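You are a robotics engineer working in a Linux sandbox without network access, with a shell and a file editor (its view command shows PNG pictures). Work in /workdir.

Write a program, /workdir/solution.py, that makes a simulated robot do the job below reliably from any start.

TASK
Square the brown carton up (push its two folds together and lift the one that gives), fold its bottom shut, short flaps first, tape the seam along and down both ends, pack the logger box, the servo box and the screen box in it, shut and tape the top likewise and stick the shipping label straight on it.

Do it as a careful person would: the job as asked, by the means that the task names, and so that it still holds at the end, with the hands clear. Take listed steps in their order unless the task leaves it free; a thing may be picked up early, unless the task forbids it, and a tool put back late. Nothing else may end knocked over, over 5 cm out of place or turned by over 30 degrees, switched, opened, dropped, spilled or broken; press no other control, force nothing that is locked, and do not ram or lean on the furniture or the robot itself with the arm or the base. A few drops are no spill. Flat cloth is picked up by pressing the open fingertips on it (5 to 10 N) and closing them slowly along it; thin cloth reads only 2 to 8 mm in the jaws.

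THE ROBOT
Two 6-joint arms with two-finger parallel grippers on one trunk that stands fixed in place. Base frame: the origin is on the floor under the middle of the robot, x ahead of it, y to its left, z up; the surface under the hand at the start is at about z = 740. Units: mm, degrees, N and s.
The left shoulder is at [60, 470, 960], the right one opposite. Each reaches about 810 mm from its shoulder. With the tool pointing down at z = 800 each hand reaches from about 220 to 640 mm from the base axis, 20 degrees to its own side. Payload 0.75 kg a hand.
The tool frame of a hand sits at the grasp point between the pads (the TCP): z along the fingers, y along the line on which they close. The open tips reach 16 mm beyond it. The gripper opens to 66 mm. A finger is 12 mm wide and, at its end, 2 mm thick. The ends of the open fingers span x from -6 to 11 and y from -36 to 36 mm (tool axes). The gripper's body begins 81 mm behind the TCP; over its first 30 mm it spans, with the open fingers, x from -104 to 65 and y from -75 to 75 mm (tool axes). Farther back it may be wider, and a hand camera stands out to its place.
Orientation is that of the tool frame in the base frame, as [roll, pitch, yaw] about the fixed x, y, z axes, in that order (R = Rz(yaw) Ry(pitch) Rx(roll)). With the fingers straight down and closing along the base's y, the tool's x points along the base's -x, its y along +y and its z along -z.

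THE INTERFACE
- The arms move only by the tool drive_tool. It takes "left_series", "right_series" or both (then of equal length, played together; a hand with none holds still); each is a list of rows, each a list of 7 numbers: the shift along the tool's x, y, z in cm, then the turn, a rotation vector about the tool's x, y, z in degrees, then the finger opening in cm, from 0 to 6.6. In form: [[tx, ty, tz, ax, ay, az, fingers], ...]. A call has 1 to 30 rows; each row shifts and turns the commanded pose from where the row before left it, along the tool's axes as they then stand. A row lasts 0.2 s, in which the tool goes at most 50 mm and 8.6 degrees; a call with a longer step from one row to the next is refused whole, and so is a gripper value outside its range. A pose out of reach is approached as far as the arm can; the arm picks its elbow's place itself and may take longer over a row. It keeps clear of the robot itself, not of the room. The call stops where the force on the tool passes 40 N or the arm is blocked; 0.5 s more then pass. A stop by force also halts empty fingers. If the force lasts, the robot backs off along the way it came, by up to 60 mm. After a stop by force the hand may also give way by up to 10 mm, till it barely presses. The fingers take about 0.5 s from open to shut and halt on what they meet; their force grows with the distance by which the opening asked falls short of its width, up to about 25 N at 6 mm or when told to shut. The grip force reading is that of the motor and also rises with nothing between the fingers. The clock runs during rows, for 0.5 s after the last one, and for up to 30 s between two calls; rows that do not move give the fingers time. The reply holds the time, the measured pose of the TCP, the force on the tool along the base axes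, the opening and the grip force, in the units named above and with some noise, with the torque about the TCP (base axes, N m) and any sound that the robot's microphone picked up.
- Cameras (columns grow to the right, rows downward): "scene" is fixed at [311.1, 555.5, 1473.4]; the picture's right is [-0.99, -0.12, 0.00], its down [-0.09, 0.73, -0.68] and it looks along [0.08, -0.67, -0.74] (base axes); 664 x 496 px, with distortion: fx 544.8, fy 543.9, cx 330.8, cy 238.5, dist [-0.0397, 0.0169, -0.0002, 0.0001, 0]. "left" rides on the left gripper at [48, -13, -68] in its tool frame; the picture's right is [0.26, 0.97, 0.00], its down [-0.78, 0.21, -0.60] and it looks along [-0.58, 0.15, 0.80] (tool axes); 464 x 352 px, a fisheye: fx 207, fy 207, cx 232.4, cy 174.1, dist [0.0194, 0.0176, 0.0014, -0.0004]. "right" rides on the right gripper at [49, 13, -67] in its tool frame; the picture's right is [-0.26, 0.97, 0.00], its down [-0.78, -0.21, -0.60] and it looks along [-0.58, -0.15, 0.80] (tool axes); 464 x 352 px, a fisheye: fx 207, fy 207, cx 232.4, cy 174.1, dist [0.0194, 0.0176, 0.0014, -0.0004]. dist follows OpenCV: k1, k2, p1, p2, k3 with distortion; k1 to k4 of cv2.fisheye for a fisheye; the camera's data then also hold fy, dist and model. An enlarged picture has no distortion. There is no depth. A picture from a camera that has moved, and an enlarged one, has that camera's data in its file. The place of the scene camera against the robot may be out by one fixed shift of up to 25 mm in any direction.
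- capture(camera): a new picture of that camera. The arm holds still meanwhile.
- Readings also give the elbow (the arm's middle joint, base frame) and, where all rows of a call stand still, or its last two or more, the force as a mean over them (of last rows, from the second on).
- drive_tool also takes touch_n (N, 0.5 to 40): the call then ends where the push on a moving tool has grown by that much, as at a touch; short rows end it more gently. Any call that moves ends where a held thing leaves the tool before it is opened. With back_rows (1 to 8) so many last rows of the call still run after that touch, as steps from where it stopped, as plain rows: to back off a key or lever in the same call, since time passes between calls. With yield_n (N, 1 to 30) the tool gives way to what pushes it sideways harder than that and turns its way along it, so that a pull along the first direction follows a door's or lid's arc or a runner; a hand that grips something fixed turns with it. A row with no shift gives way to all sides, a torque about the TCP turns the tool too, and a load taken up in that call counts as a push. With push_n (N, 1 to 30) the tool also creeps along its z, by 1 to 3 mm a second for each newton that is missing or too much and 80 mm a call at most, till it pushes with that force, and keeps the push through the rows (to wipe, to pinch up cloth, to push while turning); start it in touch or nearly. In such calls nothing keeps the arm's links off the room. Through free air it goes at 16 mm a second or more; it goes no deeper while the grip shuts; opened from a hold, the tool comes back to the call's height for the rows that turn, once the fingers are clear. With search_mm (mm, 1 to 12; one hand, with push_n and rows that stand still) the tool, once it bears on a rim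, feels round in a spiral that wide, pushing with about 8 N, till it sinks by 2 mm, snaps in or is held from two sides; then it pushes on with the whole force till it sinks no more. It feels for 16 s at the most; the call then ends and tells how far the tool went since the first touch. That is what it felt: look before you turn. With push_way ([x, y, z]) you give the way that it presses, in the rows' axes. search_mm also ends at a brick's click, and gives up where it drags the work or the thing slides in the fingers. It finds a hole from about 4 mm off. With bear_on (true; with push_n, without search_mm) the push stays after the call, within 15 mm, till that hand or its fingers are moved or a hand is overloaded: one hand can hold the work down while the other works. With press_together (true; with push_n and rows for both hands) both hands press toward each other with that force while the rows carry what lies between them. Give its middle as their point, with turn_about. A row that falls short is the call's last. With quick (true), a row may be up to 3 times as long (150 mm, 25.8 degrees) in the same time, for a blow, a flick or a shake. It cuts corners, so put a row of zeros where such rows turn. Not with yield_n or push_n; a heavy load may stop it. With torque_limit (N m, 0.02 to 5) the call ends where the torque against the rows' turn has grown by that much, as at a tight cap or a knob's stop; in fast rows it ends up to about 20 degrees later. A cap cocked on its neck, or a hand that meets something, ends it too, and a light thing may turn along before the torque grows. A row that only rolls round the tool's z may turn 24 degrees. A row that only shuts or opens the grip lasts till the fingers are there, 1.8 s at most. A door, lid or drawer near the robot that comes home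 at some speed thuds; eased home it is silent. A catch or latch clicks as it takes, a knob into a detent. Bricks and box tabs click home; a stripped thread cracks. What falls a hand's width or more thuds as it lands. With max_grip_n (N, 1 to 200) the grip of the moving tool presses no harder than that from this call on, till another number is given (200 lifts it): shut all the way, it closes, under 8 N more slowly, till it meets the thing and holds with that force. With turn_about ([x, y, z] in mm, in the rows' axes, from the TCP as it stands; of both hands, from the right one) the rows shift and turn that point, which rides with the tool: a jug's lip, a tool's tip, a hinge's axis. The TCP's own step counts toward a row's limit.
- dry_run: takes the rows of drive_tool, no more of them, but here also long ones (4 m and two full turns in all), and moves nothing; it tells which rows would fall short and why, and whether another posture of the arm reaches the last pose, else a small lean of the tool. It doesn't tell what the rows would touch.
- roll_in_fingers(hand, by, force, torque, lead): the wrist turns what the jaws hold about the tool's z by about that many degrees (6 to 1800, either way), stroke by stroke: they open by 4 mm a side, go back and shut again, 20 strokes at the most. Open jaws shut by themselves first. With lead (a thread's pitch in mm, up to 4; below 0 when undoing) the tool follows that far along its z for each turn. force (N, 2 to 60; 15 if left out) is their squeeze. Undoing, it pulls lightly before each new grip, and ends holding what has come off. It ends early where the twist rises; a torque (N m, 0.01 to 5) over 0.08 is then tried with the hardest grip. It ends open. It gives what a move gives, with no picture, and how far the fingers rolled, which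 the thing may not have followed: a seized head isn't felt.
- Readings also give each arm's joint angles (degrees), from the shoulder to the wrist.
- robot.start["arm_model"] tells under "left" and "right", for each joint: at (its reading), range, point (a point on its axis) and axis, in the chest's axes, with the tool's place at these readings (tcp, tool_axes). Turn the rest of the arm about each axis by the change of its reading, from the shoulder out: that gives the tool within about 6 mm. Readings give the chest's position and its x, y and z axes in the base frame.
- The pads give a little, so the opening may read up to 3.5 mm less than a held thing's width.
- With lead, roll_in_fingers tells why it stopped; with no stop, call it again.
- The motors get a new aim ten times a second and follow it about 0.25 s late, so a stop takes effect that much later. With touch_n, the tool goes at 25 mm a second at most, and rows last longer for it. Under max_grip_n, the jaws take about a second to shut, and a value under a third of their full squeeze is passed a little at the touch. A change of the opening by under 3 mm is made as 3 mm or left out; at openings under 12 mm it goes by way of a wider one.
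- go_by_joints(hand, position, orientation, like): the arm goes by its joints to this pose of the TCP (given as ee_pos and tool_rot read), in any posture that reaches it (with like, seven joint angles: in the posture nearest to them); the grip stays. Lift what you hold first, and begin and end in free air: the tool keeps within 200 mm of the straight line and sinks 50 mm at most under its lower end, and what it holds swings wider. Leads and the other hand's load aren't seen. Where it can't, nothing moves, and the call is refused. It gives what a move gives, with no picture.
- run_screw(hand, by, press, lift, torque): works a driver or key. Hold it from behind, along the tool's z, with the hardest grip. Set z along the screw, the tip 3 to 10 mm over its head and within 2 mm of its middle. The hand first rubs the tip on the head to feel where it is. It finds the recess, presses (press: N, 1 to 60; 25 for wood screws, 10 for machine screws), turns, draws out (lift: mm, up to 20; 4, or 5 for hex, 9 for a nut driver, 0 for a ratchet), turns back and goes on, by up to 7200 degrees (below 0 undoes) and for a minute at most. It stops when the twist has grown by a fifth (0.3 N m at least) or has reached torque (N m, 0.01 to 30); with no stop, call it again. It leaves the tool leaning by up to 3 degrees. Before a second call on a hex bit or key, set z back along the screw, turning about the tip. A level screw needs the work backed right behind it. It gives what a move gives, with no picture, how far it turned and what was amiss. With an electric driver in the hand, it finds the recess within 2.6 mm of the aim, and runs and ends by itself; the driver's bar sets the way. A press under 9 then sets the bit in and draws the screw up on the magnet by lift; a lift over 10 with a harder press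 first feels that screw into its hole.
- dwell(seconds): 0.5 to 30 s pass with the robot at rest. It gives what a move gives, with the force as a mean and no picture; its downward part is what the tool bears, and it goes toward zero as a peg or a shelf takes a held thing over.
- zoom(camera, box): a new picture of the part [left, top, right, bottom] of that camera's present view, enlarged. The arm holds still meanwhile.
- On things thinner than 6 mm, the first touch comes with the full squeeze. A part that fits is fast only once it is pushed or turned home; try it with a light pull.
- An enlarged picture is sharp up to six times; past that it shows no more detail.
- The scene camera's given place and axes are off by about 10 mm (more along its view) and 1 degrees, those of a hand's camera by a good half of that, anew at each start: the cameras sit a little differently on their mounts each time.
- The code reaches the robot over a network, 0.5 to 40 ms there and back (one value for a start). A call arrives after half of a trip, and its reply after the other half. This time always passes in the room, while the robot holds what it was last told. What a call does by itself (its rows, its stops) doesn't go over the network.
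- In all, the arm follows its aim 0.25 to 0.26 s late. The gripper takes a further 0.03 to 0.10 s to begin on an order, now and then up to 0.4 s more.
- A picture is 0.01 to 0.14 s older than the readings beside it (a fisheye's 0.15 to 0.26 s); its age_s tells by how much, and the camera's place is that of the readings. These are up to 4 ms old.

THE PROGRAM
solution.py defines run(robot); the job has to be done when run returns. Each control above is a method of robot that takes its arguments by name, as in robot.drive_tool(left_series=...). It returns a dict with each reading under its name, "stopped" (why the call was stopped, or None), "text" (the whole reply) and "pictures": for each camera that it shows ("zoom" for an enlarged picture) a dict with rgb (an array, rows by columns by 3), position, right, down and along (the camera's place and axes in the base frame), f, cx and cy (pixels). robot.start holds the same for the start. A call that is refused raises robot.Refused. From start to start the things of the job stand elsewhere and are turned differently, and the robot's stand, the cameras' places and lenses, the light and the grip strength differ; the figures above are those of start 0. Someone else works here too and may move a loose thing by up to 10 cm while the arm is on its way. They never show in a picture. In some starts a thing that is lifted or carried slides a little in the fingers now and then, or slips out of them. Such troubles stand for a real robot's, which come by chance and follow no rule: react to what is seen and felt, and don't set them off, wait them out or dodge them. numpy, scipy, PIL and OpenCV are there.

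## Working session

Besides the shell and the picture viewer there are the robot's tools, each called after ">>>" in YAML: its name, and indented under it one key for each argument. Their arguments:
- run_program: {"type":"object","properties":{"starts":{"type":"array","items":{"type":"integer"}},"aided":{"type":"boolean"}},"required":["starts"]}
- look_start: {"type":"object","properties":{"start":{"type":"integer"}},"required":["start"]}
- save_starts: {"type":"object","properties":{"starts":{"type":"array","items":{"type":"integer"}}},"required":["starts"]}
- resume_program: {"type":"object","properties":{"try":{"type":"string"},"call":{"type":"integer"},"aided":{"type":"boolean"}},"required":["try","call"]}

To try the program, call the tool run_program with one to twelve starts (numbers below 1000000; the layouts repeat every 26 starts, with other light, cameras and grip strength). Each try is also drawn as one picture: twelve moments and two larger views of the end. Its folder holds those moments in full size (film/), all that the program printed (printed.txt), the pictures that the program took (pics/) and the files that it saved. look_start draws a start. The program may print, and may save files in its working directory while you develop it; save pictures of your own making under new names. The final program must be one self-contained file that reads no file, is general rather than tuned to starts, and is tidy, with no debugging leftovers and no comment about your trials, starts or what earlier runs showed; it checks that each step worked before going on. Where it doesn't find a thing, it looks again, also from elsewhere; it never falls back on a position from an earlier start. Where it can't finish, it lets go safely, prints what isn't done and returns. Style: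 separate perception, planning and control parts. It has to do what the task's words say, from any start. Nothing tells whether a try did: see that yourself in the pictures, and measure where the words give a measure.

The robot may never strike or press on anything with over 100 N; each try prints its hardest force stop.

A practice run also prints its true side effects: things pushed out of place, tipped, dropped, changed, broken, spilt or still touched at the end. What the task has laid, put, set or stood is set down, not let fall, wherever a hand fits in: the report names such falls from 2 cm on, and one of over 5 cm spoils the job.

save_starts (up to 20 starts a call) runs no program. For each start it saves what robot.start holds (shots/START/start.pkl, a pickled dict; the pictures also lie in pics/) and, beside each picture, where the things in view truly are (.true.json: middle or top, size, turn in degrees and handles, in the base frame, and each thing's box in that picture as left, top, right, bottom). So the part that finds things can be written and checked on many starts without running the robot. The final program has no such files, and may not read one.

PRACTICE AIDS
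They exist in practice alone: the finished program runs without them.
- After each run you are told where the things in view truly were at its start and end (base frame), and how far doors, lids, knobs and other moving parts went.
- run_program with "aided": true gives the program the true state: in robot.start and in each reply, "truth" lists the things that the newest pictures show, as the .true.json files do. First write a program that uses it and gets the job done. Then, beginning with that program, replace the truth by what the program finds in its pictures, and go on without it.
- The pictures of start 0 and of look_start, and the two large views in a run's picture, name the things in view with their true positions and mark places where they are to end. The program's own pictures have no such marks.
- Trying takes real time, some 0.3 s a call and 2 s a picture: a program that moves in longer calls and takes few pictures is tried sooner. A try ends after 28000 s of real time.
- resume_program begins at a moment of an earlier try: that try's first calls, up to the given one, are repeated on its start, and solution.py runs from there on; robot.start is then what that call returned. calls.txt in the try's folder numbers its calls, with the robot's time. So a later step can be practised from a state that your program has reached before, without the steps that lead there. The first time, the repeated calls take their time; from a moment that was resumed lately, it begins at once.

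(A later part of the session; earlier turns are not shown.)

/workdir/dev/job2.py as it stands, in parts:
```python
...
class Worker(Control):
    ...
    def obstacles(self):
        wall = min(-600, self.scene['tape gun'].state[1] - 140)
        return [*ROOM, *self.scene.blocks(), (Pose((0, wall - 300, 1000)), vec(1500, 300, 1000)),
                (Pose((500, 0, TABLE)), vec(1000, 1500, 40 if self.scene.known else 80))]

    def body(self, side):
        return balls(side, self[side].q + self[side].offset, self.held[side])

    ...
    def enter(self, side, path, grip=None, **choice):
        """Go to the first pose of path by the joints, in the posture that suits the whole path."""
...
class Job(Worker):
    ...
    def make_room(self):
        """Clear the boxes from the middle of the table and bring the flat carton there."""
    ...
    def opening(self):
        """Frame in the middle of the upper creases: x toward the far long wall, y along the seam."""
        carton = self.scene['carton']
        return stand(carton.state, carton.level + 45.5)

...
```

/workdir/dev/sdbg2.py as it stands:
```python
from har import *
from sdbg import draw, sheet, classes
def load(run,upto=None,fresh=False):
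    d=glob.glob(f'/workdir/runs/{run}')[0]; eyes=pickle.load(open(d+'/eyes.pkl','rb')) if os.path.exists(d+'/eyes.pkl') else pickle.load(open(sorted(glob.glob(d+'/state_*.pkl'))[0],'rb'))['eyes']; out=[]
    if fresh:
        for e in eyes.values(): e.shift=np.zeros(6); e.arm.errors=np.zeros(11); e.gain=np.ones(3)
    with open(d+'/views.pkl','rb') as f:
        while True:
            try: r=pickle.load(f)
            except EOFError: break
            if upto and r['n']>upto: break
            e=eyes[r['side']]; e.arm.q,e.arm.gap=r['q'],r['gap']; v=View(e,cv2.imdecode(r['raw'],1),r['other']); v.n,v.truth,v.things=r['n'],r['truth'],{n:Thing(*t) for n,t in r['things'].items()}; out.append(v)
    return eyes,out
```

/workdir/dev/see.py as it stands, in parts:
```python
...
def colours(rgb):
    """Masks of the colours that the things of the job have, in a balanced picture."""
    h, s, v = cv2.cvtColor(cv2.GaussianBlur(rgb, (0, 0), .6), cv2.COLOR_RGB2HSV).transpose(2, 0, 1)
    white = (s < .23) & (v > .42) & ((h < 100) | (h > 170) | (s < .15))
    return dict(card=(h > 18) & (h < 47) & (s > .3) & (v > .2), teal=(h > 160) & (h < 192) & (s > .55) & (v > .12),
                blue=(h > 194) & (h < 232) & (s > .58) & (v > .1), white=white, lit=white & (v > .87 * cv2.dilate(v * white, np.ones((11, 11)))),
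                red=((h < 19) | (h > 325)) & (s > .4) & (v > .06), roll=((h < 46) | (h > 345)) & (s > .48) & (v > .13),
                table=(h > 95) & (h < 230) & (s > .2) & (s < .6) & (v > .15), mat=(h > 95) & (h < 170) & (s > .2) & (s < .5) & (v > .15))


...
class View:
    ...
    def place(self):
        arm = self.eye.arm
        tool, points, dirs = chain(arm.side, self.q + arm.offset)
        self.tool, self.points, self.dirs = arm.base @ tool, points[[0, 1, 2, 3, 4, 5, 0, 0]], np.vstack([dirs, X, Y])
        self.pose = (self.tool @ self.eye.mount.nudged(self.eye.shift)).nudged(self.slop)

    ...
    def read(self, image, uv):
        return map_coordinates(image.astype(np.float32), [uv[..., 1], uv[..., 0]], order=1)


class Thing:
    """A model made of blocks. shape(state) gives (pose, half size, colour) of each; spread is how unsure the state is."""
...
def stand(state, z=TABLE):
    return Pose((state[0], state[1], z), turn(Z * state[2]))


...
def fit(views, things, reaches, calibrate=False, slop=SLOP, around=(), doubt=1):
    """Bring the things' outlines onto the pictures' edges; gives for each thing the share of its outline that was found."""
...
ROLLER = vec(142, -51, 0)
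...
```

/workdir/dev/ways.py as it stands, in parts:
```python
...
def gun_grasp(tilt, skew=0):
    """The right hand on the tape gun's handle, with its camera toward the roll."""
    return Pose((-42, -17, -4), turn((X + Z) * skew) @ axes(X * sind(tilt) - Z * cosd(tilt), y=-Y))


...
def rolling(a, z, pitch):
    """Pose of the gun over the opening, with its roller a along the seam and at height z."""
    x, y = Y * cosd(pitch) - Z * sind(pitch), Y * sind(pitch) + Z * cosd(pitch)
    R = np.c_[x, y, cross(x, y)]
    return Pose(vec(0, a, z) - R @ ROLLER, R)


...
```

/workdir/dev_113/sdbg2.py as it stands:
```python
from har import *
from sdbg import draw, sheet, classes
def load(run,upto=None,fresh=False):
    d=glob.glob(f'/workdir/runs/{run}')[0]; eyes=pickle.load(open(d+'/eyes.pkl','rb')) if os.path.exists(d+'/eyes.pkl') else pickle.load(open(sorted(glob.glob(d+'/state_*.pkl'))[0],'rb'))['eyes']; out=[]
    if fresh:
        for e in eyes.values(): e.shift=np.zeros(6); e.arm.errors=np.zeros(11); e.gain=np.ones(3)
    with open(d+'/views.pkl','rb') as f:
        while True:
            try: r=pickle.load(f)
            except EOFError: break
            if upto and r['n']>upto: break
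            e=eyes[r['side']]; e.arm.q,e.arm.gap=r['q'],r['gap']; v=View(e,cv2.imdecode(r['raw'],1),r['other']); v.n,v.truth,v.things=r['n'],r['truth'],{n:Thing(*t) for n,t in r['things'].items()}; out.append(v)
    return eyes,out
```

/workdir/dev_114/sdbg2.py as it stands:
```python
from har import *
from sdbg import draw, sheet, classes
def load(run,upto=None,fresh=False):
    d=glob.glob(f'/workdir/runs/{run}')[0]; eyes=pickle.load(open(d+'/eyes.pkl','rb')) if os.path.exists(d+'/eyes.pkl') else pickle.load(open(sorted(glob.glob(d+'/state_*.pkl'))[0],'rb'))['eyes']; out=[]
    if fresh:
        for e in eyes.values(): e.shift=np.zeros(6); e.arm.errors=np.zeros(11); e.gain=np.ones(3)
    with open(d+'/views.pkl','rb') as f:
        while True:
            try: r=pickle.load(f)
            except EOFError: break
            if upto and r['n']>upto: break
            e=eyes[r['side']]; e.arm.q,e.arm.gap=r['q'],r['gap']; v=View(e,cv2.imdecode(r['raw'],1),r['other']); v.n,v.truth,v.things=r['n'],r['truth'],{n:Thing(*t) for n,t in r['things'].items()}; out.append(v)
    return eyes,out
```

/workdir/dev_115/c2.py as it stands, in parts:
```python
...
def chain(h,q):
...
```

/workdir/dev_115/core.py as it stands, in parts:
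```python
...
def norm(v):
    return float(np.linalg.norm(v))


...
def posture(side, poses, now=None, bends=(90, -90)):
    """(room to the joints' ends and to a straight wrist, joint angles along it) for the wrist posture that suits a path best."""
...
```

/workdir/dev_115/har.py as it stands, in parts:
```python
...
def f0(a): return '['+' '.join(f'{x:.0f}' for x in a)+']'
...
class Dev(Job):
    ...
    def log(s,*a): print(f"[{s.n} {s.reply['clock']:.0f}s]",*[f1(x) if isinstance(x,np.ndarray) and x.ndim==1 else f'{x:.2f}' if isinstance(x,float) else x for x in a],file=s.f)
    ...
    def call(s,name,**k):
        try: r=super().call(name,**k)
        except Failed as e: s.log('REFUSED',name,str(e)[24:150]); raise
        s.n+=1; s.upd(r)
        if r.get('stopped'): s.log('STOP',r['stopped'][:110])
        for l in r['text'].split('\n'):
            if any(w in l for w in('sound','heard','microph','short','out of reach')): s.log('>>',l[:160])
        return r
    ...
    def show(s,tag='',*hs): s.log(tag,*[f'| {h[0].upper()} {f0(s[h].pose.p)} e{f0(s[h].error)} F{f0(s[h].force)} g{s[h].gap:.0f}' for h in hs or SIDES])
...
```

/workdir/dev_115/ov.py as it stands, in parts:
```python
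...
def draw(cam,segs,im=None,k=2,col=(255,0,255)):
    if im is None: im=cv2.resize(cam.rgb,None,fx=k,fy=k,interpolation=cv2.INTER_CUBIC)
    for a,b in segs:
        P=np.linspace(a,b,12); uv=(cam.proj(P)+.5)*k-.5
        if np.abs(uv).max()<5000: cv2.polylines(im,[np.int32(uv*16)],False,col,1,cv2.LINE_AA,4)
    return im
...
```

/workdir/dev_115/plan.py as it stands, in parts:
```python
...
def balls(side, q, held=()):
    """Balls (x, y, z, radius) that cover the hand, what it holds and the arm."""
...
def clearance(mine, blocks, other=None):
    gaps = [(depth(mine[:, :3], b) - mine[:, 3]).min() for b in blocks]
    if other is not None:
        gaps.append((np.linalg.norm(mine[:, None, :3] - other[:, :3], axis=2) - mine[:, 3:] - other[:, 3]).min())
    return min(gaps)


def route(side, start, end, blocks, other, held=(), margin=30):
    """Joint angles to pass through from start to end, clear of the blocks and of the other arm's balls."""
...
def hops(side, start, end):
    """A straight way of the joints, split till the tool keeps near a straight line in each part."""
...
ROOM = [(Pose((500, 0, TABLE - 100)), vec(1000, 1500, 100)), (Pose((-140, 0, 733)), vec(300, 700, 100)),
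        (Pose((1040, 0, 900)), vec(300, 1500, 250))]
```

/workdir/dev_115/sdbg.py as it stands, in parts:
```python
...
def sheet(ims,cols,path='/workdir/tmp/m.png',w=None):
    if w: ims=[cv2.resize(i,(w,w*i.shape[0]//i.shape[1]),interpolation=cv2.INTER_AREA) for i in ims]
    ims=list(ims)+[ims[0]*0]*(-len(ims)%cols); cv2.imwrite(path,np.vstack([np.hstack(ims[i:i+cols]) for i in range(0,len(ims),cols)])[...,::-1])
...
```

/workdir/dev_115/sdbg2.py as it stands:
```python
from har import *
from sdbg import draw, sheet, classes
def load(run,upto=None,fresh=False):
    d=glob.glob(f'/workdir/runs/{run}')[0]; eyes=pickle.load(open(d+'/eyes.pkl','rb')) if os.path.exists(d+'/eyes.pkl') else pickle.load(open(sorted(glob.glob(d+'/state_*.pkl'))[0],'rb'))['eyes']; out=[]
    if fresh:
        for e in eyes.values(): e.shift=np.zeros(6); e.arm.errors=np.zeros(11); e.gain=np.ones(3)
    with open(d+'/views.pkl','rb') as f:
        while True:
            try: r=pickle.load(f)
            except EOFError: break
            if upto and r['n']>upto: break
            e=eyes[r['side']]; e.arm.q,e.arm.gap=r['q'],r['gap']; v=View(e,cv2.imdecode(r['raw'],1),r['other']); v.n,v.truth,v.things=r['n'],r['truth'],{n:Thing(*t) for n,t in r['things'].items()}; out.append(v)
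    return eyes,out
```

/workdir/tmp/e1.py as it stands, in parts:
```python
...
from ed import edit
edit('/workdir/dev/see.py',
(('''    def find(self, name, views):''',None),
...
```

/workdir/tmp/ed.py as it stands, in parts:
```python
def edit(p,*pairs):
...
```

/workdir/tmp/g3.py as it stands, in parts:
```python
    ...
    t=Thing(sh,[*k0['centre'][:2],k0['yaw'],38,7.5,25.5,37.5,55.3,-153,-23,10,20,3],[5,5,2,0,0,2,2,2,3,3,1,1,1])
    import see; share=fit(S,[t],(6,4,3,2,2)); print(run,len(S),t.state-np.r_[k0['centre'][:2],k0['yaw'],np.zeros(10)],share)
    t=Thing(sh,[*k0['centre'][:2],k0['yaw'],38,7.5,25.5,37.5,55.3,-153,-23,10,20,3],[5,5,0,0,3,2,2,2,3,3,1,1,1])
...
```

View /workdir/tmp/m.png

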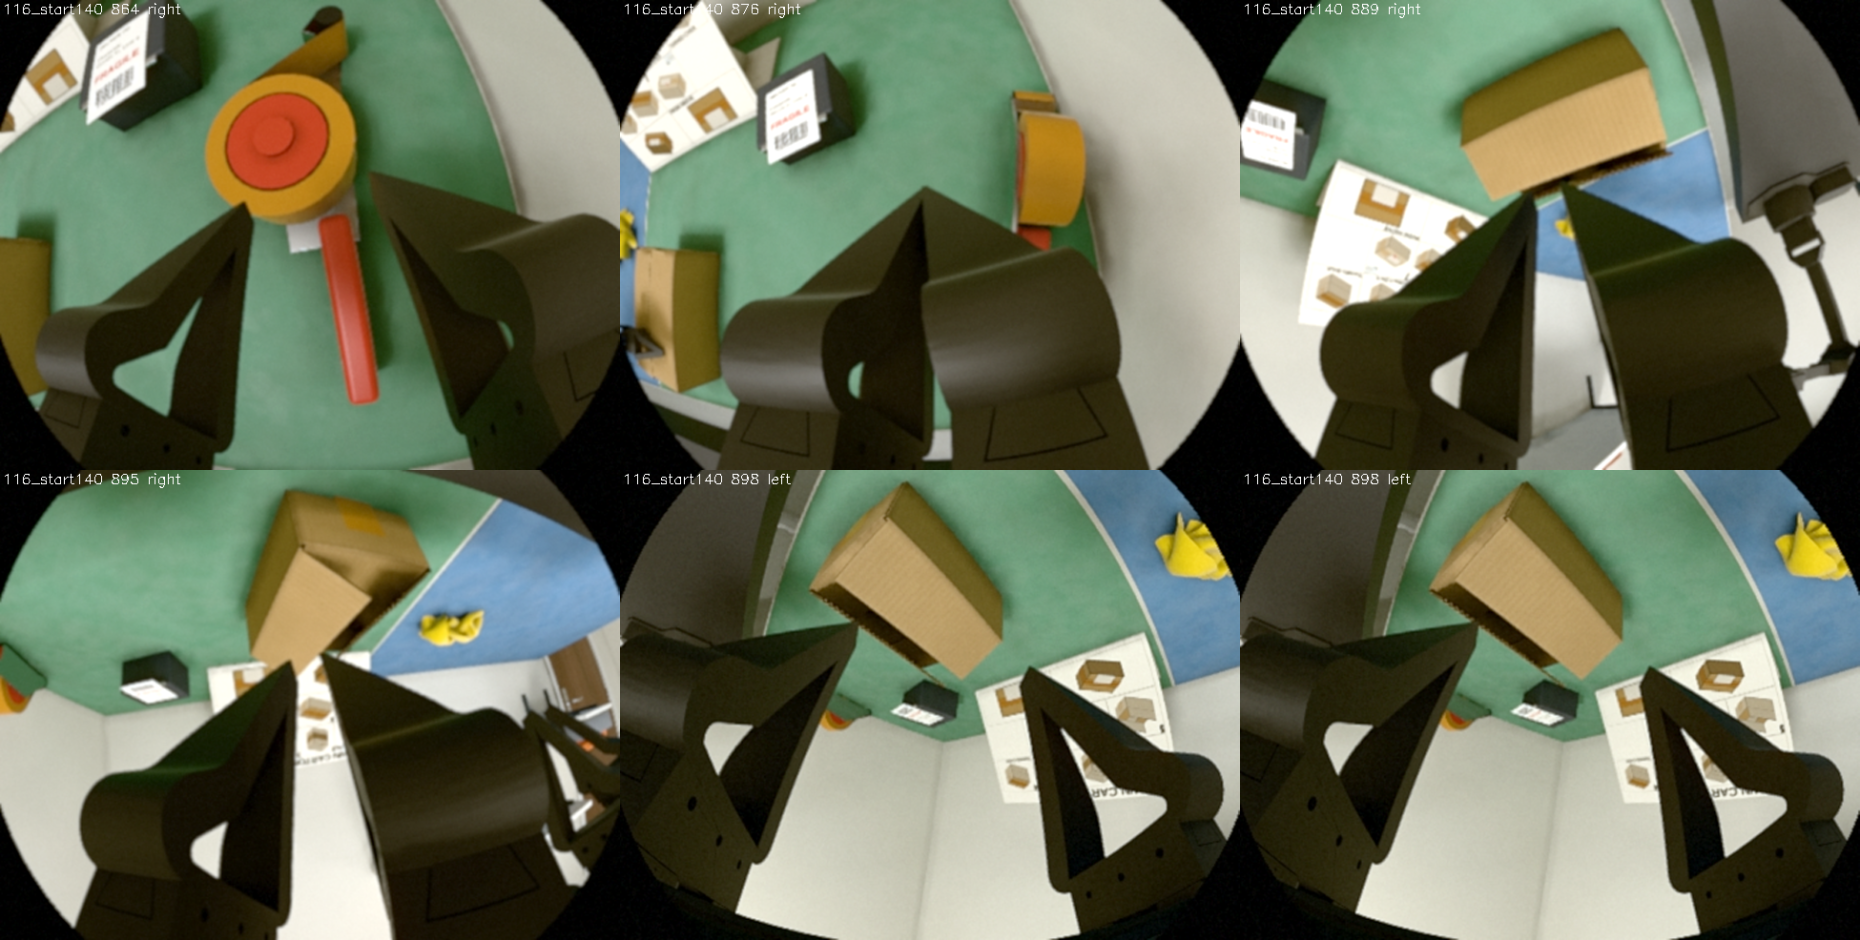

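```bash
cd /workdir; grep -B4 -A3 "left the tool" runs/115_start118/log.txt | grep -A7 gripped | cut -c1-130; cat > tmp/p12.py <<'E'
import sys; sys.path.insert(0,'/workdir/dev')
from sdbg2 import *
eyes,V=load('116_start140'); sel=[v for v in V if 897<=v.n<=907]; print([v.n for v in sel])
t=sel[-1].things['carton']; t.state=vec(382,-31,-103,92.6,52.8,89,51.8,89)
for v in sel:
    u=Thing(t.shape,t.state,t.spread); print(v.n,fit([v],[u],WIDE),fit.last['tried'],u.state)
print(fit(sel,[t],WIDE),t.state)
sheet([draw(v,[t]) for v in sel],2,w=640)
E
python tmp/p12.py
```

```text
[371 509s] gripped | R [377 -549 765] e[0 -0 0 0 -0 -0] F[0 -1 0] g22
[371 509s] 13.10
[372 512s] STOP stopped in row 7 (right hand): the held thing left the tool; the commanded pose is now the measured one
[374 515s] 15.00
[377 519s]   gun [-2.4 0.5 -7.1 0.6 8.3 4.5] share 0.08 gap 0.00
[377 519s] RETRY the tape gun is not in the hand
--
[698 971s] 85 | L [252 95 911] e[3 1 2 0 0 1] F[-6 10 4] g66 | R [252 -91 911] e[4 -2 1 -0 -0 -1] F[-7 -12 2] g66
[898, 901, 904, 907]
898 [0.41] [109.] [ 385.5   -36.26 -102.11   91.56   53.51   89.     51.8    89.18]
901 [0.33] [84.] [ 384.24  -35.53 -100.36   91.21   52.83   89.     50.11   89.  ]
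904 [0.91] [111.] [ 386.32  -33.44 -103.39   92.14   51.05   89.     49.25   88.76]
907 [0.44] [86.] [ 387.18  -31.11 -103.6    92.57   52.8    89.     53.71   89.  ]
[0.54] [ 385.88  -32.88 -103.3    92.38   52.07   89.     49.44   89.09]
```

View /workdir/tmp/m.png

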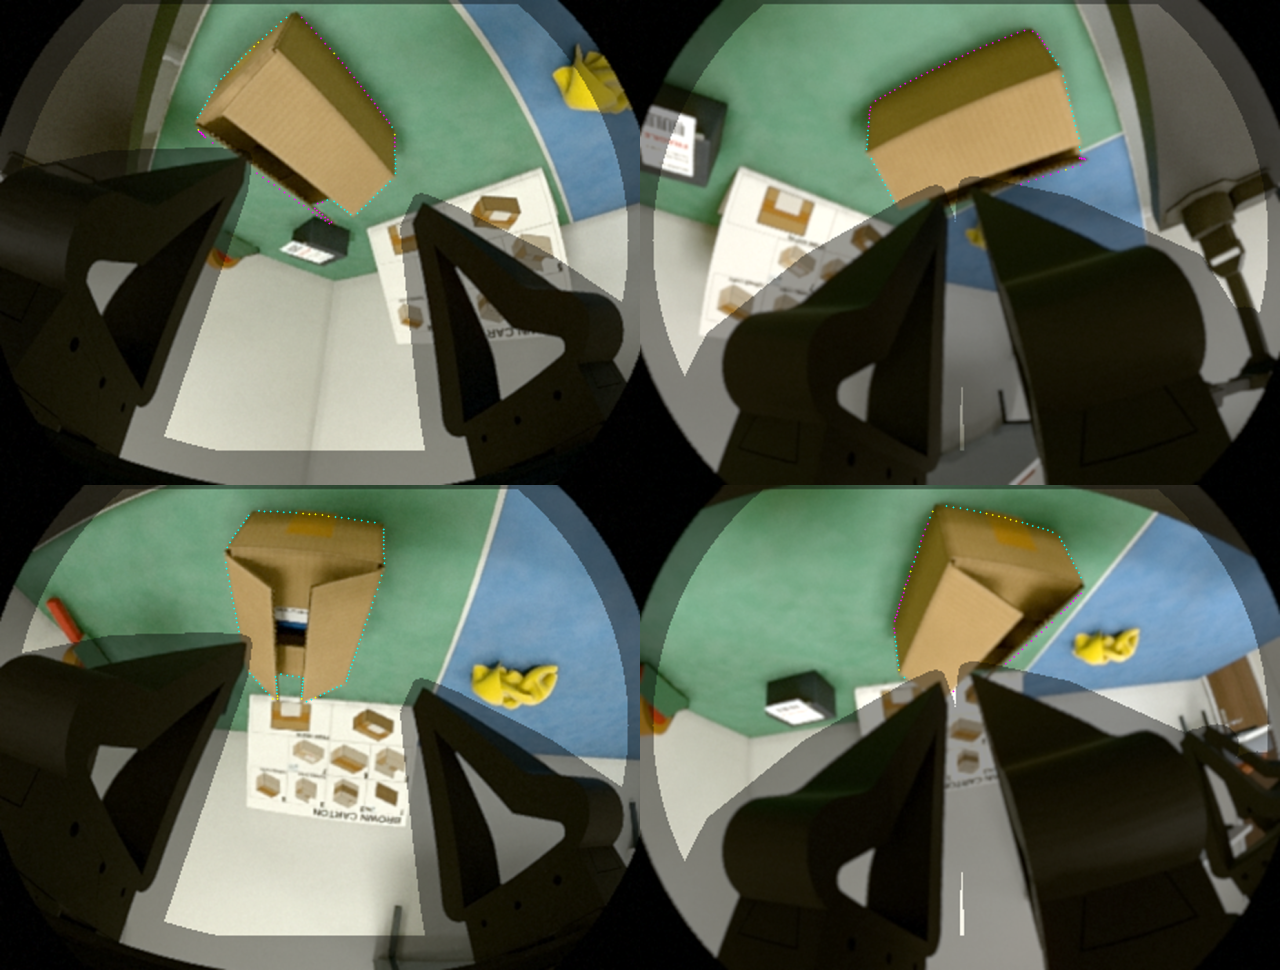

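```bash
cd /workdir; cat > tmp/p13.py <<'E'
import sys; sys.path.insert(0,'/workdir/dev')
from sdbg2 import *
import see
old=see.colours
def mk(hi,s0,v0):
    def f(rgb):
        m=old(rgb); h,s,v=cv2.cvtColor(cv2.GaussianBlur(rgb,(0,0),.6),cv2.COLOR_RGB2HSV).transpose(2,0,1)
        m['card']=m['card']|((h>18)&(h<hi)&(s>s0)&(v>v0)&(v<.5)); return m
    return f
variants=[old,mk(62,.5,.15),mk(70,.5,.12),mk(70,.45,.08)]
for run in ('116_start140','116_start126','116_start124','115_start106','115_start110','116_start127','114_start73'):
    eyes,V=load(run); L=open(f'/workdir/runs/{run}/log.txt').read().split('\n')
    ns=[int(l[1:].split()[0]) for l in L if 'see carton' in l][1:]; out=[]
    for n in ns[::2][:16]:
        v=min(V,key=lambda v:abs(v.n-n)); t=v.things['carton']; row=[]
        for f in variants:
            v.masks=f(v.rgb); u=Thing(t.shape,t.state,t.spread); v.slop=np.zeros(6); v.place(); sh=fit([v],[u],WIDE)[0]; row.append((sh,*u.state[:2]))
        out.append(row)
    o=np.array(out); print(run,'mean',o[:,:,0].mean(0).round(2),'3rd lowest',np.sort(o[:,:,0],0)[2].round(2),'shift',np.median(np.abs(o[:,1:,1:]-o[:,:1,1:]).max(2),0).round(1),flush=True)
E
sed -i 's/^import see/import see; np.set_printoptions(precision=2)/' tmp/p13.py; timeout 550 python tmp/p13.py
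```

```text
116_start140 mean [0.79 0.83 0.82 0.81] 3rd lowest [0.73 0.76 0.73 0.77] shift [0.5 0.8 1.3]
116_start126 mean [0.75 0.83 0.84 0.84] 3rd lowest [0.51 0.68 0.7  0.75] shift [0.3 0.6 0.8]
116_start124 mean [0.68 0.82 0.84 0.85] 3rd lowest [0.45 0.71 0.72 0.81] shift [0.8 1.  0.9]
115_start106 mean [0.81 0.89 0.87 0.87] 3rd lowest [0.7  0.81 0.76 0.81] shift [0.6 0.8 1. ]
115_start110 mean [0.76 0.85 0.85 0.87] 3rd lowest [0.59 0.76 0.74 0.79] shift [1.4 1.7 1.7]
116_start127 mean [0.81 0.85 0.84 0.85] 3rd lowest [0.67 0.77 0.7  0.8 ] shift [0.4 0.5 1.1]
114_start73 mean [0.82 0.84 0.85 0.84] 3rd lowest [0.71 0.75 0.75 0.78] shift [0.4 1.7 2.4]
```

```bash
cd /workdir; cat > tmp/p14.py <<'E'
import sys; sys.path.insert(0,'/workdir/dev')
from har import *
G=stand((398,-457,3.4),TABLE+29)
for tilt in (43,34):
  for z in (110,80,60,45,20,0):
    p=G@gun_grasp(tilt,4)+Z*z; r,j=posture('right',[p],bends=[90]); print(tilt,z,round(r),f0(j[0]),round(min(norm(p.at(20,y,-127)-vec(58,-488,914)) for y in (43,-43))-194),f0(p.at(0,0,-200)))
E
python tmp/p14.py; grep -l "robot's body" runs/1*/log.txt | tr '\n' ' '; grep -A12 "^\[82[0-9] " runs/116_start126/log.txt | tail -0; sed -n '/^\[81[0-9] /,/^\[84[3-9] /p' runs/116_start126/log.txt | cut -c1-175 | head -24
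```

```text
43 110 19 [-12 -12 157 109 17 58] 43 [223 -504 1021]
43 80 18 [-12 -4 159 134 23 32] 36 [223 -504 991]
43 60 17 [-12 3 159 144 28 21] 33 [223 -504 971]
43 45 17 [-12 8 159 149 32 15] 32 [223 -504 956]
43 20 18 [-12 17 159 155 39 8] 33 [223 -504 931]
43 0 16 [-12 24 158 157 45 5] 35 [223 -504 911]
34 110 21 [-10 -13 152 55 16 113] 62 [247 -502 1040]
34 80 18 [-10 -5 153 91 13 77] 55 [247 -502 1010]
34 60 20 [-10 -0 154 116 14 51] 51 [247 -502 990]
34 45 22 [-10 4 155 130 17 36] 50 [247 -502 975]
34 20 22 [-10 12 155 145 22 21] 50 [247 -502 950]
34 0 22 [-10 18 154 151 27 14] 51 [247 -502 930]
runs/106_start47/log.txt runs/113_start73/log.txt runs/114_start56/log.txt runs/114_start63/log.txt runs/115_start116/log.txt runs/115_start118/log.txt runs/116_start113/log.txt runs/116_start122/log.txt runs/116_start124/log.txt runs/116_start128/log.txt [813 1226s] left only | L [328 -70 873] e[1 0 -2 -0 1 0] F[-3 -0 16] g66 | R [444 -142 980] e[1 -1 -1 -0 0 -0] F[6 6 1] g36
[816 1228s]   see carton [388.6 -33.1 -102.4 86.5 90.7 90.0 90.0 90.1] share 0.90 
[816 1228s] gun grasp 43 0
[816 1228s] enter right 26 [-19.4 -4.9 149.0 97.8 20.4 58.4]
[820 1234s]   see tape gun [429.9 -488.9 11.1] share 0.88 
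[827 1246s] gripped | R [392 -514 765] e[0 -0 0 -0 -0 0] F[1 0 0] g22
[827 1246s] 13.20
[829 1250s] 32.00
[832 1254s]   gun [1.0 -0.5 0.6 0.9 -0.1 0.4] share 0.66 gap 21.60
[832 1254s] SAVED gun832 call 832
[832 1254s] enter right 42 [35.1 35.6 48.5 18.6 63.1 -50.7]
[834 1259s] STOP stopped (right hand): the force on the tool passed its limit at 40 N (the readings are from after the stop); t
[835 1260s] STOP stopped (right hand): the force on the tool passed its limit at 57 N (the readings are from after the stop); t
[836 1262s] STOP stopped (right hand): the force on the tool passed its limit at 40 N (the readings are from after the stop); t
[836 1262s] RETRY the right arm is blocked
[840 1270s] enter right 26 [-20.1 -21.1 141.2 46.5 29.9 113.0]
[841 1272s] STOP stopped (right hand): the force on the tool passed its limit at 40 N (the readings are from after the stop); t
[842 1273s] STOP stopped (right hand): the force on the tool passed its limit at 46 N (the readings are from after the stop); t
[850 1288s]   see tape gun [430.5 -488.1 11.4] share 0.87 
[869 1314s]   see carton [388.6 -33.1 -102.4 86.5 90.7 90.0 90.0 90.1] share 0.90 
[869 1314s] overlaid 787.30 [393.4 -33.1 -105.4 86.5 90.7 90.0 54.8 90.1]
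[881 1330s]   see carton [393.4 -33.1 -105.4 86.5 90.7 90.0 54.8 90.1] share 0.59 
[881 1330s] overlaid 787.30 [393.4 -33.1 -102.4 86.5 70.7 90.0 54.8 90.1]
[893 1345s]   see carton [388.5 -35.4 -104.1 87.5 50.2 90.0 40.6 90.3] share 0.61 
```

```bash
cd /workdir; python - <<'E'
import sys; sys.path.insert(0,'tmp')
from ed import edit
edit('dev/see.py',("""    return dict(card=(h > 18) & (h < 47) & (s > .3) & (v > .2), teal=""","""    card = (h > 18) & ((h < 47) & (s > .3) & (v > .2) | (h < 62) & (s > .5) & (v > .15) & (v < .5))
    return dict(card=card, teal="""))
edit('dev/har.py',("if r.get('stopped'): s.log('STOP',r['stopped'][:110])","if r.get('stopped'):\n            s.log('STOP',name,r['stopped'].replace('the force on the tool passed its limit','force').split('(the readings')[0].split(';')[0][:90])\n            if 'left the' not in r['stopped']: s.show('  at'); s.log('  q',s['left'].q,s['right'].q)"))
E
cat > tmp/p15.py <<'E'
import sys,pickle; sys.path.insert(0,'/workdir/dev')
from har import *
d=Dev.__new__(Dev); d.__dict__.update(pickle.load(open('/workdir/runs/116_start126/state_gun832.pkl','rb')))
a=d['right']; q=a.q+a.offset; end=vec(35.1,35.6,48.5,18.6,63.1,-50.7)
R=route('right',q,end,d.obstacles(),d.body('left'),d.held['right']); print(f0(q),[f0(r) for r in R])
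for A,B in zip([q]+R,R):
    print('hops',[f0(h) for h in hops('right',A,B)])
    for x in np.linspace(A,B,7):
        p=fk('right',x); b=balls('right',x,d.held['right']); print(f0(p.p),'roller',f0((p@d.gun).at(ROLLER)),'wrist',f0(chain('right',x)[1][3]),round(clearance(b,d.obstacles())),round(clearance(b,ROOM[:1],d.body('left'))))
E
python tmp/p15.py; ls runs/116_start126/pics | awk -F_ '$1>828 && $1<850' | tr '\n' ' '; grep -h -B1 -A1 "robot's body" runs/116_start1{13,24,28}/log.txt runs/115_start11{6,8}/log.txt | cut -c1-150 | head -24
```

```text
[-19 -21 141 46 29 114] ['[3 -17 105 38 36 62]', '[35 36 48 19 63 -51]']
hops ['[3 -17 105 38 36 62]']
[390 -512 965] roller [575 -506 934] wrist [257 -539 1112] 23 154
[417 -497 999] roller [600 -459 982] wrist [276 -531 1137] 38 188
[440 -478 1035] roller [615 -409 1027] wrist [293 -520 1163] 35 221
[459 -457 1071] roller [619 -357 1070] wrist [307 -506 1190] 37 253
[474 -432 1109] roller [615 -308 1109] wrist [318 -491 1218] 46 285
[484 -406 1148] roller [604 -261 1144] wrist [325 -475 1246] 61 298
[489 -379 1186] roller [588 -219 1176] wrist [328 -458 1274] 81 297
hops ['[35 36 48 19 63 -51]']
[489 -379 1186] roller [588 -219 1176] wrist [328 -458 1274] 81 297
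[517 -331 1179] roller [569 -160 1122] wrist [372 -426 1279] 112 260
[538 -280 1164] roller [549 -122 1063] wrist [412 -386 1276] 120 192
[552 -226 1142] roller [534 -101 1002] wrist [445 -339 1267] 129 138
[558 -171 1114] roller [529 -91 946] wrist [469 -286 1251] 93 107
[555 -115 1080] roller [534 -82 896] wrist [484 -229 1228] 49 103
[542 -62 1041] roller [547 -67 853] wrist [487 -170 1200] 26 85
830_left.json 830_left.png 833_right.json 833_right.png 840_left.json 840_left.png 842_right.json 842_right.png [888 1276s] enter left 49 [43.9 48.9 51.9 49.8 59.7 11.9]
[899 1292s] >> right hand out of reach, approached as far as the arm can: row 4 (row 4: the arm would meet the robot's body; short by 5.0 mm and 0.0 d
[900 1294s] SAVED 15 call 900
--
[916 1324s] enter left 47 [44.1 49.9 50.0 49.3 60.2 12.8]
[926 1340s] >> right hand out of reach, approached as far as the arm can: row 4 (row 4: the arm would meet the robot's body; short by 5.0 mm and 0.0 d
[927 1342s] SAVED 15 call 927
--
[913 1312s] enter left 50 [44.2 48.5 52.8 49.9 59.3 11.7]
[923 1327s] >> right hand out of reach, approached as far as the arm can: row 4 (row 4: the arm would meet the robot's body; short by 5.0 mm and 0.0 d
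[924 1329s] SAVED 15 call 924
--
[859 1228s] enter left 49 [44.1 49.0 51.8 49.6 59.3 12.4]
[870 1244s] >> right hand out of reach, approached as far as the arm can: row 3 (row 3: the arm would meet the robot's body; short by 5.0 mm and 0.0 d
[871 1246s] SAVED 15 call 871
--
[930 1310s] enter left 51 [44.2 48.1 53.5 50.1 59.2 11.2]
[940 1325s] >> right hand out of reach, approached as far as the arm can: row 4 (row 4: the arm would meet the robot's body; short by 5.0 mm and 0.0 d
[941 1327s] SAVED 15 call 941
```

```bash
cd /workdir; cat > solution.py <<'E'
import sys; sys.path.insert(0,'/workdir/dev')
from har import *
class Done(Exception): pass
class D(Dev):
    k=0
    def call(s,name,**k):
        r=super().call(name,**k)
        if r.get('stopped') and 'force' in r['stopped']:
            s.log(r['text'][:900].replace('\n',' | '))
            for c in ('scene','left','right'): super().call('capture',camera=c)
            super().call('dwell',seconds=1); s.show('rest'); s.k+=1
            if s.k>=2: raise Done
        return r
def run(robot):
    d=D(robot)
    try:
        if d.gun: d.enter('right', [d.opening() @ rolling(*step) @ d.gun.inv() for step in [(162, 20, 78), (140, -42, 84), (-110, 15, 79), (-130, -42, 32)]], bends=[90])
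        else: d.make_room()
    except (Done,Failed) as e: print('end',e)
E
grep -n "SAVED gun832" runs/116_start126/log.txt; sed -n '830,838p' runs/116_start126/calls.txt; grep -n "SAVED 1 " runs/116_start124/log.txt
```

```text
259:[832 1254s] SAVED gun832 call 832
830 1252.8 s drive_tool
831 1253.8 s dwell
832 1253.8 s capture
833 1256.0 s go_by_joints
834 1259.3 s go_by_joints
835 1260.3 s go_by_joints
836 1261.7 s go_by_joints
837 1263.8 s drive_tool
838 1266.2 s drive_tool
9:[66 76s] SAVED 1 call 66
```

>>> resume_program:
  try: "116_start124"
  call: 66

```text
start 124: the program ran to its end; ended at 224 s after 113 calls; force stops 0; side effects: none; picture: runs/117_start124/film.png
truly, at the start (base frame, mm): brown carton middle [283.0, -27.0, 742.0], turned -87.0 degrees; logger box middle [581.0, -31.0, 760.0], turned -145.0 degrees; brown carton inside top [243.0, -29.0, 818.0], turned -87.0 degrees; servo box middle [449.0, 152.0, 757.0], turned -84.0 degrees; screen box middle [583.0, 135.0, 755.0], turned 21.0 degrees; shipping label middle [564.0, -253.0, 815.0], turned -79.0 degrees; brown carton back wall middle [289.0, -177.0, 751.0], turned to 178.0 degrees (shut 90.0, open 0.0); brown carton back top flap middle [373.0, -173.0, 751.0], turned to 0.0 degrees (shut 90.0, open 0.0); brown carton left top flap middle [361.0, 11.0, 748.0], turned to 0.0 degrees (shut 90.0, open 0.0); brown carton left wall middle [281.0, 8.0, 748.0], turned to 2.0 degrees (shut 90.0, open 0.0); brown carton back bottom flap middle [206.0, -181.0, 751.0], turned to 0.0 degrees (shut 90.0, open 0.0); brown carton left bottom flap middle [201.0, 4.0, 748.0], turned to 0.0 degrees (shut 90.0, open 0.0); brown carton front top flap middle [367.0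, -23.0, 742.0], turned to 0.0 degrees (shut 90.0, open 0.0); brown carton front bottom flap middle [199.0, -31.0, 742.0], turned to 0.0 degrees (shut 90.0, open 0.0); label feeder middle [589.0, -248.0, 777.0], turned -79.0 degrees; yellow cloth middle [577.0, 342.0, 763.0], its own corners [[670.0, 352.0, 741.0], [631.0, 289.0, 741.0], [522.0, 301.0, 741.0], [547.0, 438.0, 750.0]], 22% lying open
truly, at the end (base frame, mm): brown carton middle [327.0, 79.0, 742.0], turned -90.0 degrees; logger box middle [550.0, 522.0, 760.0], turned -84.0 degrees; servo box middle [431.0, 431.0, 757.0], turned -96.0 degrees; screen box middle [553.0, 158.0, 755.0], turned -32.0 degrees; shipping label middle [564.0, -253.0, 815.0], turned -79.0 degrees; red tape gun middle [523.0, -464.0, 769.0], turned 19.0 degrees; yellow cloth middle [577.0, 342.0, 763.0], its own corners [[670.0, 352.0, 741.0], [631.0, 289.0, 741.0], [522.0, 301.0, 741.0], [547.0, 438.0, 750.0]], 22% lying open; brown carton left wall middle [327.0, 114.0, 748.0], turned to 2.0 degrees (shut 90.0, open 0.0); brown carton left bottom flap middle [247.0, 114.0, 748.0], turned to 0.0 degrees (shut 90.0, open 0.0); brown carton right wall middle [329.0, -106.0, 744.0], turned to 2.0 degrees (shut 90.0, open 0.0); brown carton right bottom flap middle [249.0, -106.0, 744.0], turned to -0.0 degrees (shut 90.0, open 0.0); brown carton left top flap middle [407.0, 115.0, 748.0], turned to 0.0 degrees (shut 90.0, open 0.0); label feeder middle [589.0, -248.0, 777.0], turned -79.0 degrees; brown carton right top flap middle [409.0, -105.0, 744.0], turned to -0.0 degrees (shut 90.0, open 0.0); brown carton back wall middle [328.0, -71.0, 751.0], turned to 178.0 degrees (shut 90.0, open 0.0); brown carton back bottom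 flap middle [245.0, -71.0, 751.0], turned to 0.0 degrees (shut 90.0, open 0.0)
truly, parts that move: brown carton back wall turns from 90 (shut) to 0 (open) degrees: 178 at the start, 178 to 178 on the way, 178 at the end; brown carton back top flap turns from 90 (shut) to 0 (open) degrees: 0 at the start, 0 to 0 on the way, 0 at the end; brown carton left top flap turns from 90 (shut) to 0 (open) degrees: 0 at the start, 0 to 0 on the way, 0 at the end; brown carton left wall turns from 90 (shut) to 0 (open) degrees: 2 at the start, 2 to 2 on the way, 2 at the end; brown carton back bottom flap turns from 90 (shut) to 0 (open) degrees: 0 at the start, 0 to 0 on the way, 0 at the end; brown carton left bottom flap turns from 90 (shut) to 0 (open) degrees: 0 at the start, 0 to 0 on the way, 0 at the end; brown carton front top flap turns from 90 (shut) to 0 (open) degrees: 0 at the start, 0 to 0 on the way, 0 at the end; brown carton front bottom flap turns from 90 (shut) to 0 (open) degrees: 0 at the start, 0 to 0 on the way, -0 at the end
```

```bash
cd /workdir; cat > solution.py <<'E'
def run(robot):
    s=robot.start; print(s['stopped'][:300])
    for h in ('left','right'): print(h,s[h+'_ee_pos'],s[h+'_contact_force'],s[h+'_moment'],s[h+'_joint angles'])
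    for c in ('scene','left','right'): robot.capture(camera=c)
    s=robot.dwell(seconds=1)
    for h in ('left','right'): print(h,s[h+'_ee_pos'],s[h+'_contact_force'],s[h+'_moment'])
E
sed -n '124,128p' runs/116_start124/calls.txt;  sed -n '/stage logger/,/RETRY/p' runs/116_start124/log.txt | cut -c1-150 | head; sed -n '/stage logger/,/put/p' runs/116_start113/log.txt | cut -c1-150 | head -8; grep -B3 -A3 "^\[138 .*STOP" runs/116_start128/log.txt | cut -c1-150
```

```text
124 176.3 s drive_tool
125 177.6 s drive_tool
126 178.7 s go_by_joints
127 182.3 s drive_tool
128 184.0 s drive_tool
[114 160s] stage logger box left [550.0 520.0 760.0] off -16.51 h 110.00 room 21.18 tilt 50.00 4
[115 163s] enter left 21 [39.7 50.4 71.2 51.7 14.9 -60.7]
[119 168s]   see logger box [581.1 -31.9 124.8] share 0.97 
[123 173s] at box | L [571 -19 775] e[-1 -1 -0 0 0 -0] F[-4 3 -0] g66
[124 176s] gap 53.40 17.60
[126 179s] STOP stopped (left hand): the force on the tool passed its limit at 40 N (the readings are from after the stop); th
[126 179s] REFUSED go_by_joints : it found no way there; nothing moved
[126 179s] RETRY the left hand cannot reach [570. 466. 879.]
[151 214s] stage logger box left [550.0 520.0 760.0] off -16.51 h 110.00 room 21.49 tilt 50.00 4
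[152 217s] enter left 21 [39.6 50.4 71.2 52.2 15.2 -61.4]
[92 123s] stage logger box left [460.0 430.0 760.0] off -15.46 h 110.00 room 17.14 tilt 40.00 4
[93 126s] enter left 18 [32.3 51.9 61.3 30.9 33.8 -47.3]
[97 131s]   see logger box [614.5 31.0 121.5] share 1.00 
[99 134s] at box | L [607 45 776] e[0 1 -1 0 0 0] F[-12 6 0] g66
[100 137s] gap 53.40 18.80
[102 139s] STOP stopped (left hand): the force on the tool passed its limit at 40 N (the readings are from after the stop); th
[108 148s] put | L [446 432 778] e[2 0 1 0 -0 -0] F[0 0 -3] g53
[129 174s] slide False 23.07
[130 176s] enter right 55 [39.8 20.7 103.1 0.0 56.2 0.0]
[134 181s]   see carton [353.7 -133.5 -72.2 2.5] share 0.97 
[138 187s] STOP stopped in row 4 (right hand): the force on the tool passed its limit at 40 N (the readings are from after the
[138 187s] dragged | R [377 -201 768] e[0 0 0 0 0 0] F[9 9 0] g50
[145 195s]   see carton [356.6 -128.0 -73.1 2.5] share 0.94 
[145 195s] left []
```

>>> resume_program:
  try: "116_start126"
  call: 834

```text
start 126: the program ran to its end; ended at 1260 s after 4 calls; force stops 1, the hardest at 54 N; side effects: parcel gun is still touched; parcel back top is still touched; parcel front top is still touched; picture: runs/118_start126/film.png
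truly, at the start (base frame, mm): brown carton middle [474.0, -19.0, 742.0], turned -111.0 degrees; logger box middle [370.0, 218.0, 760.0], turned 5.0 degrees; brown carton inside top [437.0, -5.0, 818.0], turned -111.0 degrees; servo box middle [304.0, 68.0, 757.0], turned 176.0 degrees; screen box middle [539.0, 197.0, 755.0], turned -100.0 degrees; shipping label middle [617.0, -227.0, 815.0], turned -98.0 degrees; brown carton back wall middle [421.0, -159.0, 751.0], turned to 178.0 degrees (shut 90.0, open 0.0); brown carton back bottom flap middle [342.0, -129.0, 751.0], turned to 0.0 degrees (shut 90.0, open 0.0); brown carton right bottom flap middle [334.0, -163.0, 744.0], turned to -0.0 degrees (shut 90.0, open 0.0); brown carton back top flap middle [499.0, -189.0, 751.0], turned to 0.0 degrees (shut 90.0, open 0.0); brown carton front bottom flap middle [396.0, 11.0, 742.0], turned to 0.0 degrees (shut 90.0, open 0.0); brown carton left wall middle [486.0, 14.0, 748.0], turned to 2.0 degrees (shut 90.0, open 0.0); brown carton left bottom flap middle [412.0, 42.0, 748.0], turned to 0.0 degrees (shut 90.0, open 0.0); brown carton front top flap middle [552.0, -48.0, 742.0], turned to 0.0 degrees (shut 90.0, open 0.0); brown carton left top flap middle [561.0, -14.0, 748.0], turned to 0.0 degrees (shut 90.0, open 0.0); label feeder middle [643.0, -230.0, 777.0], turned -98.0 degrees
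truly, at the end (base frame, mm): brown carton middle [410.0, 38.0, 787.0], turned -13.0 degrees; brown carton inside top [393.0, -37.0, 748.0], turned -13.0 degrees; screen box middle [364.0, -43.0, 801.0], turned 77.0 degrees; shipping label middle [617.0, -227.0, 815.0], turned -98.0 degrees; brown carton back top flap middle [378.0, -73.0, 834.0], turned to 88.2 degrees (shut 90.0, open 0.0); brown carton left top flap middle [318.0, -21.0, 829.0], turned to 89.6 degrees (shut 90.0, open 0.0); red tape gun middle [578.0, -137.0, 988.0], turned -132.0 degrees; brown carton back wall middle [369.0, -110.0, 787.0], turned to 87.6 degrees (shut 90.0, open 0.0); brown carton front top flap middle [402.0, 1.0, 834.0], turned to 88.1 degrees (shut 90.0, open 0.0); brown carton left wall middle [281.0, -11.0, 787.0], turned to 92.4 degrees (shut 90.0, open 0.0); brown carton right top flap middle [462.0, -51.0, 829.0], turned to 89.6 degrees (shut 90.0, open 0.0); brown carton right bottom flap middle [462.0, -51.0, 745.0], turned to 89.7 degrees (shut 90.0, open 0.0); brown carton right wall middle [499.0, -61.0, 787.0], turned to 92.4 degrees (shut 90.0, open 0.0); label feeder middle [643.0, -230.0, 777.0], turned -98.0 degrees; carton leaflet middle [882.0, 6.0, 873.0], turned -77.0 degrees
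truly, parts that move: brown carton back wall turns from 90 (shut) to 0 (open) degrees: 178 at the start, 45 to 178 on the way, 87.6 at the end; brown carton back bottom flap turns from 90 (shut) to 0 (open) degrees: 0 at the start, -1.7 to 90.3 on the way, 90 at the end; brown carton right bottom flap turns from 90 (shut) to 0 (open) degrees: -0 at the start, -0 to 93 on the way, 89.7 at the end; brown carton back top flap turns from 90 (shut) to 0 (open) degrees: 0 at the start, -2.5 to 90.2 on the way, 88.2 at the end; brown carton front bottom flap turns from 90 (shut) to 0 (open) degrees: 0 at the start, 0 to 90.3 on the way, 90 at the end; brown carton left wall turns from 90 (shut) to 0 (open) degrees: 2 at the start, 2 to 135 on the way, 92.4 at the end; brown carton left bottom flap turns from 90 (shut) to 0 (open) degrees: 0 at the start, 0 to 93.1 on the way, 89.7 at the end; brown carton front top flap turns from 90 (shut) to 0 (open) degrees: 0 at the start, -2.3 to 90.3 on the way, 88.1 at the end
stopped (right hand): the force on the tool passed its limit at 54 N (the readings are from after the stop); the commanded pose is now the measured one
left [324.0, -71.9, 883.4] [-3.0, 2.1, 2.2] [0.6, -0.28, 0.38] [49.1, 42.1, 0.0, 86.8, -86.2, -51.2, -35.9]
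right [567.1, -117.2, 1035.8] [-2.1, -1.7, -7.2] [0.35, -0.15, 0.01] [31.8, 42.5, 0.0, 32.9, 9.4, 80.8, -23.0]
left [324.0, -72.0, 883.7] [-0.5, 1.4, 2.4] [0.26, -0.07, -0.03]
right [567.9, -118.4, 1036.1] [-1.7, -1.1, -6.8] [0.29, -0.23, -0.01]
```

```bash
cd /workdir; for s in 122 123 126 127 128 124 113 140; do grep -h "\] tape " runs/116_start$s/log.txt | sed "s/^/$s /" | cut -c1-110; done; sed -n '/SAVED gun7/,/RETRY/p' runs/116_start127/log.txt | grep -v "^\[[0-9 s]*\]   gun" | tail -26 | cut -c1-165
```

```text
122 [432 598s] tape ..................................................................... 3 0.78
122 [514 698s] tape ..................................................................... 3 0.79
122 [600 804s] tape ..................................................................... 3 0.79
123 [453 642s] tape #########################################################.########### 3 0.93
123 [821 1168s] tape #########################################################.########### 3 0.90
126 [553 839s] tape ############.############################################.########### 3 0.85
126 [1018 1520s] tape #########################################################..########## 3 0.82
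126 [1050 1560s] tape #########################################################.########### 3 0.83
127 [484 686s] tape ############.######################################################## 3 0.88
127 [828 1198s] tape #########################################################............ 3 0.76
127 [859 1234s] tape ############.############################################.########### 3 0.83
128 [540 760s] tape #########################################################.########### 3 0.91
128 [878 1256s] tape #########################################################.########### 3 0.91
124 [514 741s] tape #########################################################.##########? 3 0.87
124 [855 1243s] tape ###########.#######################################################?? 3 0.85
113 [499 711s] tape #########################################################.########### 3 0.84
113 [849 1214s] tape #########################################################.########### 3 0.89
140 [599 856s] tape #########################################################.########### 3 0.86
[778 1120s] roll [45.0 13.3 79.0] [-0.0 -0.0 -16.0] e [3.7 4.7 -1.0] [0.8 -0.5 0.0] F [-10.9 8.6 6.5] M [-0.7 1.0 -0.3] gap 21.60
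[780 1125s] >> heard: rip
[781 1128s] >> heard: rip, rip, rip
[781 1128s] roll [-100.0 13.3 79.0] [-0.0 -0.0 -16.0] e [1.4 3.2 -0.7] [0.5 -0.5 -0.2] F [-11.4 3.9 5.0] M [-0.0 -2.0 0.7] gap 21.60
[790 1139s] roll [-112.0 13.3 79.0] [-0.0 -0.0 -16.0] e [2.7 6.1 -0.2] [0.7 -0.5 -0.4] F [-10.1 4.1 6.4] M [-0.8 1.8 -0.1] gap 21.60
[791 1144s] roll [-136.0 5.0 32.0] [0.0 0.0 0.0] e [1.0 0.5 2.0] [0.4 0.0 -0.1] F [-0.7 0.7 -4.3] M [-5.4 -0.8 2.8] gap 21.60
[794 1147s] roll [-133.0 -4.0 32.0] [0.0 0.0 0.0] e [2.0 1.5 1.6] [0.4 -0.2 -0.1] F [4.7 2.7 -5.8] M [-4.1 -1.6 1.7] gap 21.60
[796 1149s] roll [-125.0 -4.0 32.0] [0.0 0.0 0.0] e [-0.3 -0.5 0.1] [-0.1 0.2 -0.0] F [-0.7 -0.2 -5.4] M [-4.6 -0.6 2.1] gap 21.60
[797 1150s] roll [-125.0 -4.0 32.0] [0.0 6.5 0.0] e [-1.0 3.6 -0.1] [0.3 -0.3 -0.1] F [-4.2 -6.4 -4.4] M [-6.0 1.3 5.7] gap 21.80
[797 1150s] missing 3.23
[798 1151s] >> heard: rip
[798 1151s] roll [-125.0 -4.0 32.0] [0.0 9.5 0.0] e [-1.8 7.7 0.9] [0.9 -0.4 -0.4] F [-5.4 -8.1 -4.2] M [-10.5 -1.1 7.2] gap 22.40
[798 1151s] missing 1.92
[799 1152s] roll [-125.0 -4.0 32.0] [0.0 11.4 0.0] e [-2.0 9.5 0.9] [1.2 -0.7 -0.4] F [-2.1 -7.7 -6.3] M [-10.2 -3.2 6.7] gap 22.90
[799 1152s] missing 2.38
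[800 1153s] roll [-125.0 -4.0 32.0] [0.0 13.8 0.0] e [-2.1 9.4 0.6] [1.2 -0.7 -0.3] F [-8.3 -13.5 -6.1] M [-10.2 2.9 9.1] gap 22.90
[800 1153s] missing 0.28
[801 1154s] >> heard: rip
[801 1154s] roll [-125.0 -32.0 32.0] [0.0 13.8 0.0] e [-1.1 9.1 -0.5] [1.4 -1.7 -0.1] F [0.1 -10.7 1.0] M [-11.4 3.1 8.6] gap 22.90
[802 1156s] >> heard: snap, rip, snap, rip, snap
[802 1156s] roll [-125.0 -32.0 46.0] [0.0 9.7 0.0] e [-0.1 9.3 -2.2] [1.8 -1.2 0.5] F [-14.1 -9.2 -11.0] M [-6.3 -0.6 5.0] gap 22.90
[803 1159s] roll [-150.0 70.0 55.0] [0.0 0.0 0.0] e [-0.2 -0.5 0.5] [-0.0 0.2 0.0] F [0.1 -0.9 -3.7] M [-2.7 1.3 2.2] gap 22.40
[806 1164s] enter right 18 [-10.7 1.2 118.3 33.4 22.3 135.4]
[817 1185s]   see tape gun [560.6 -494.8 6.6] share 0.90 
[828 1198s] tape #########################################################............ 3 0.76
[828 1198s] RETRY the tape does not stick all along
```

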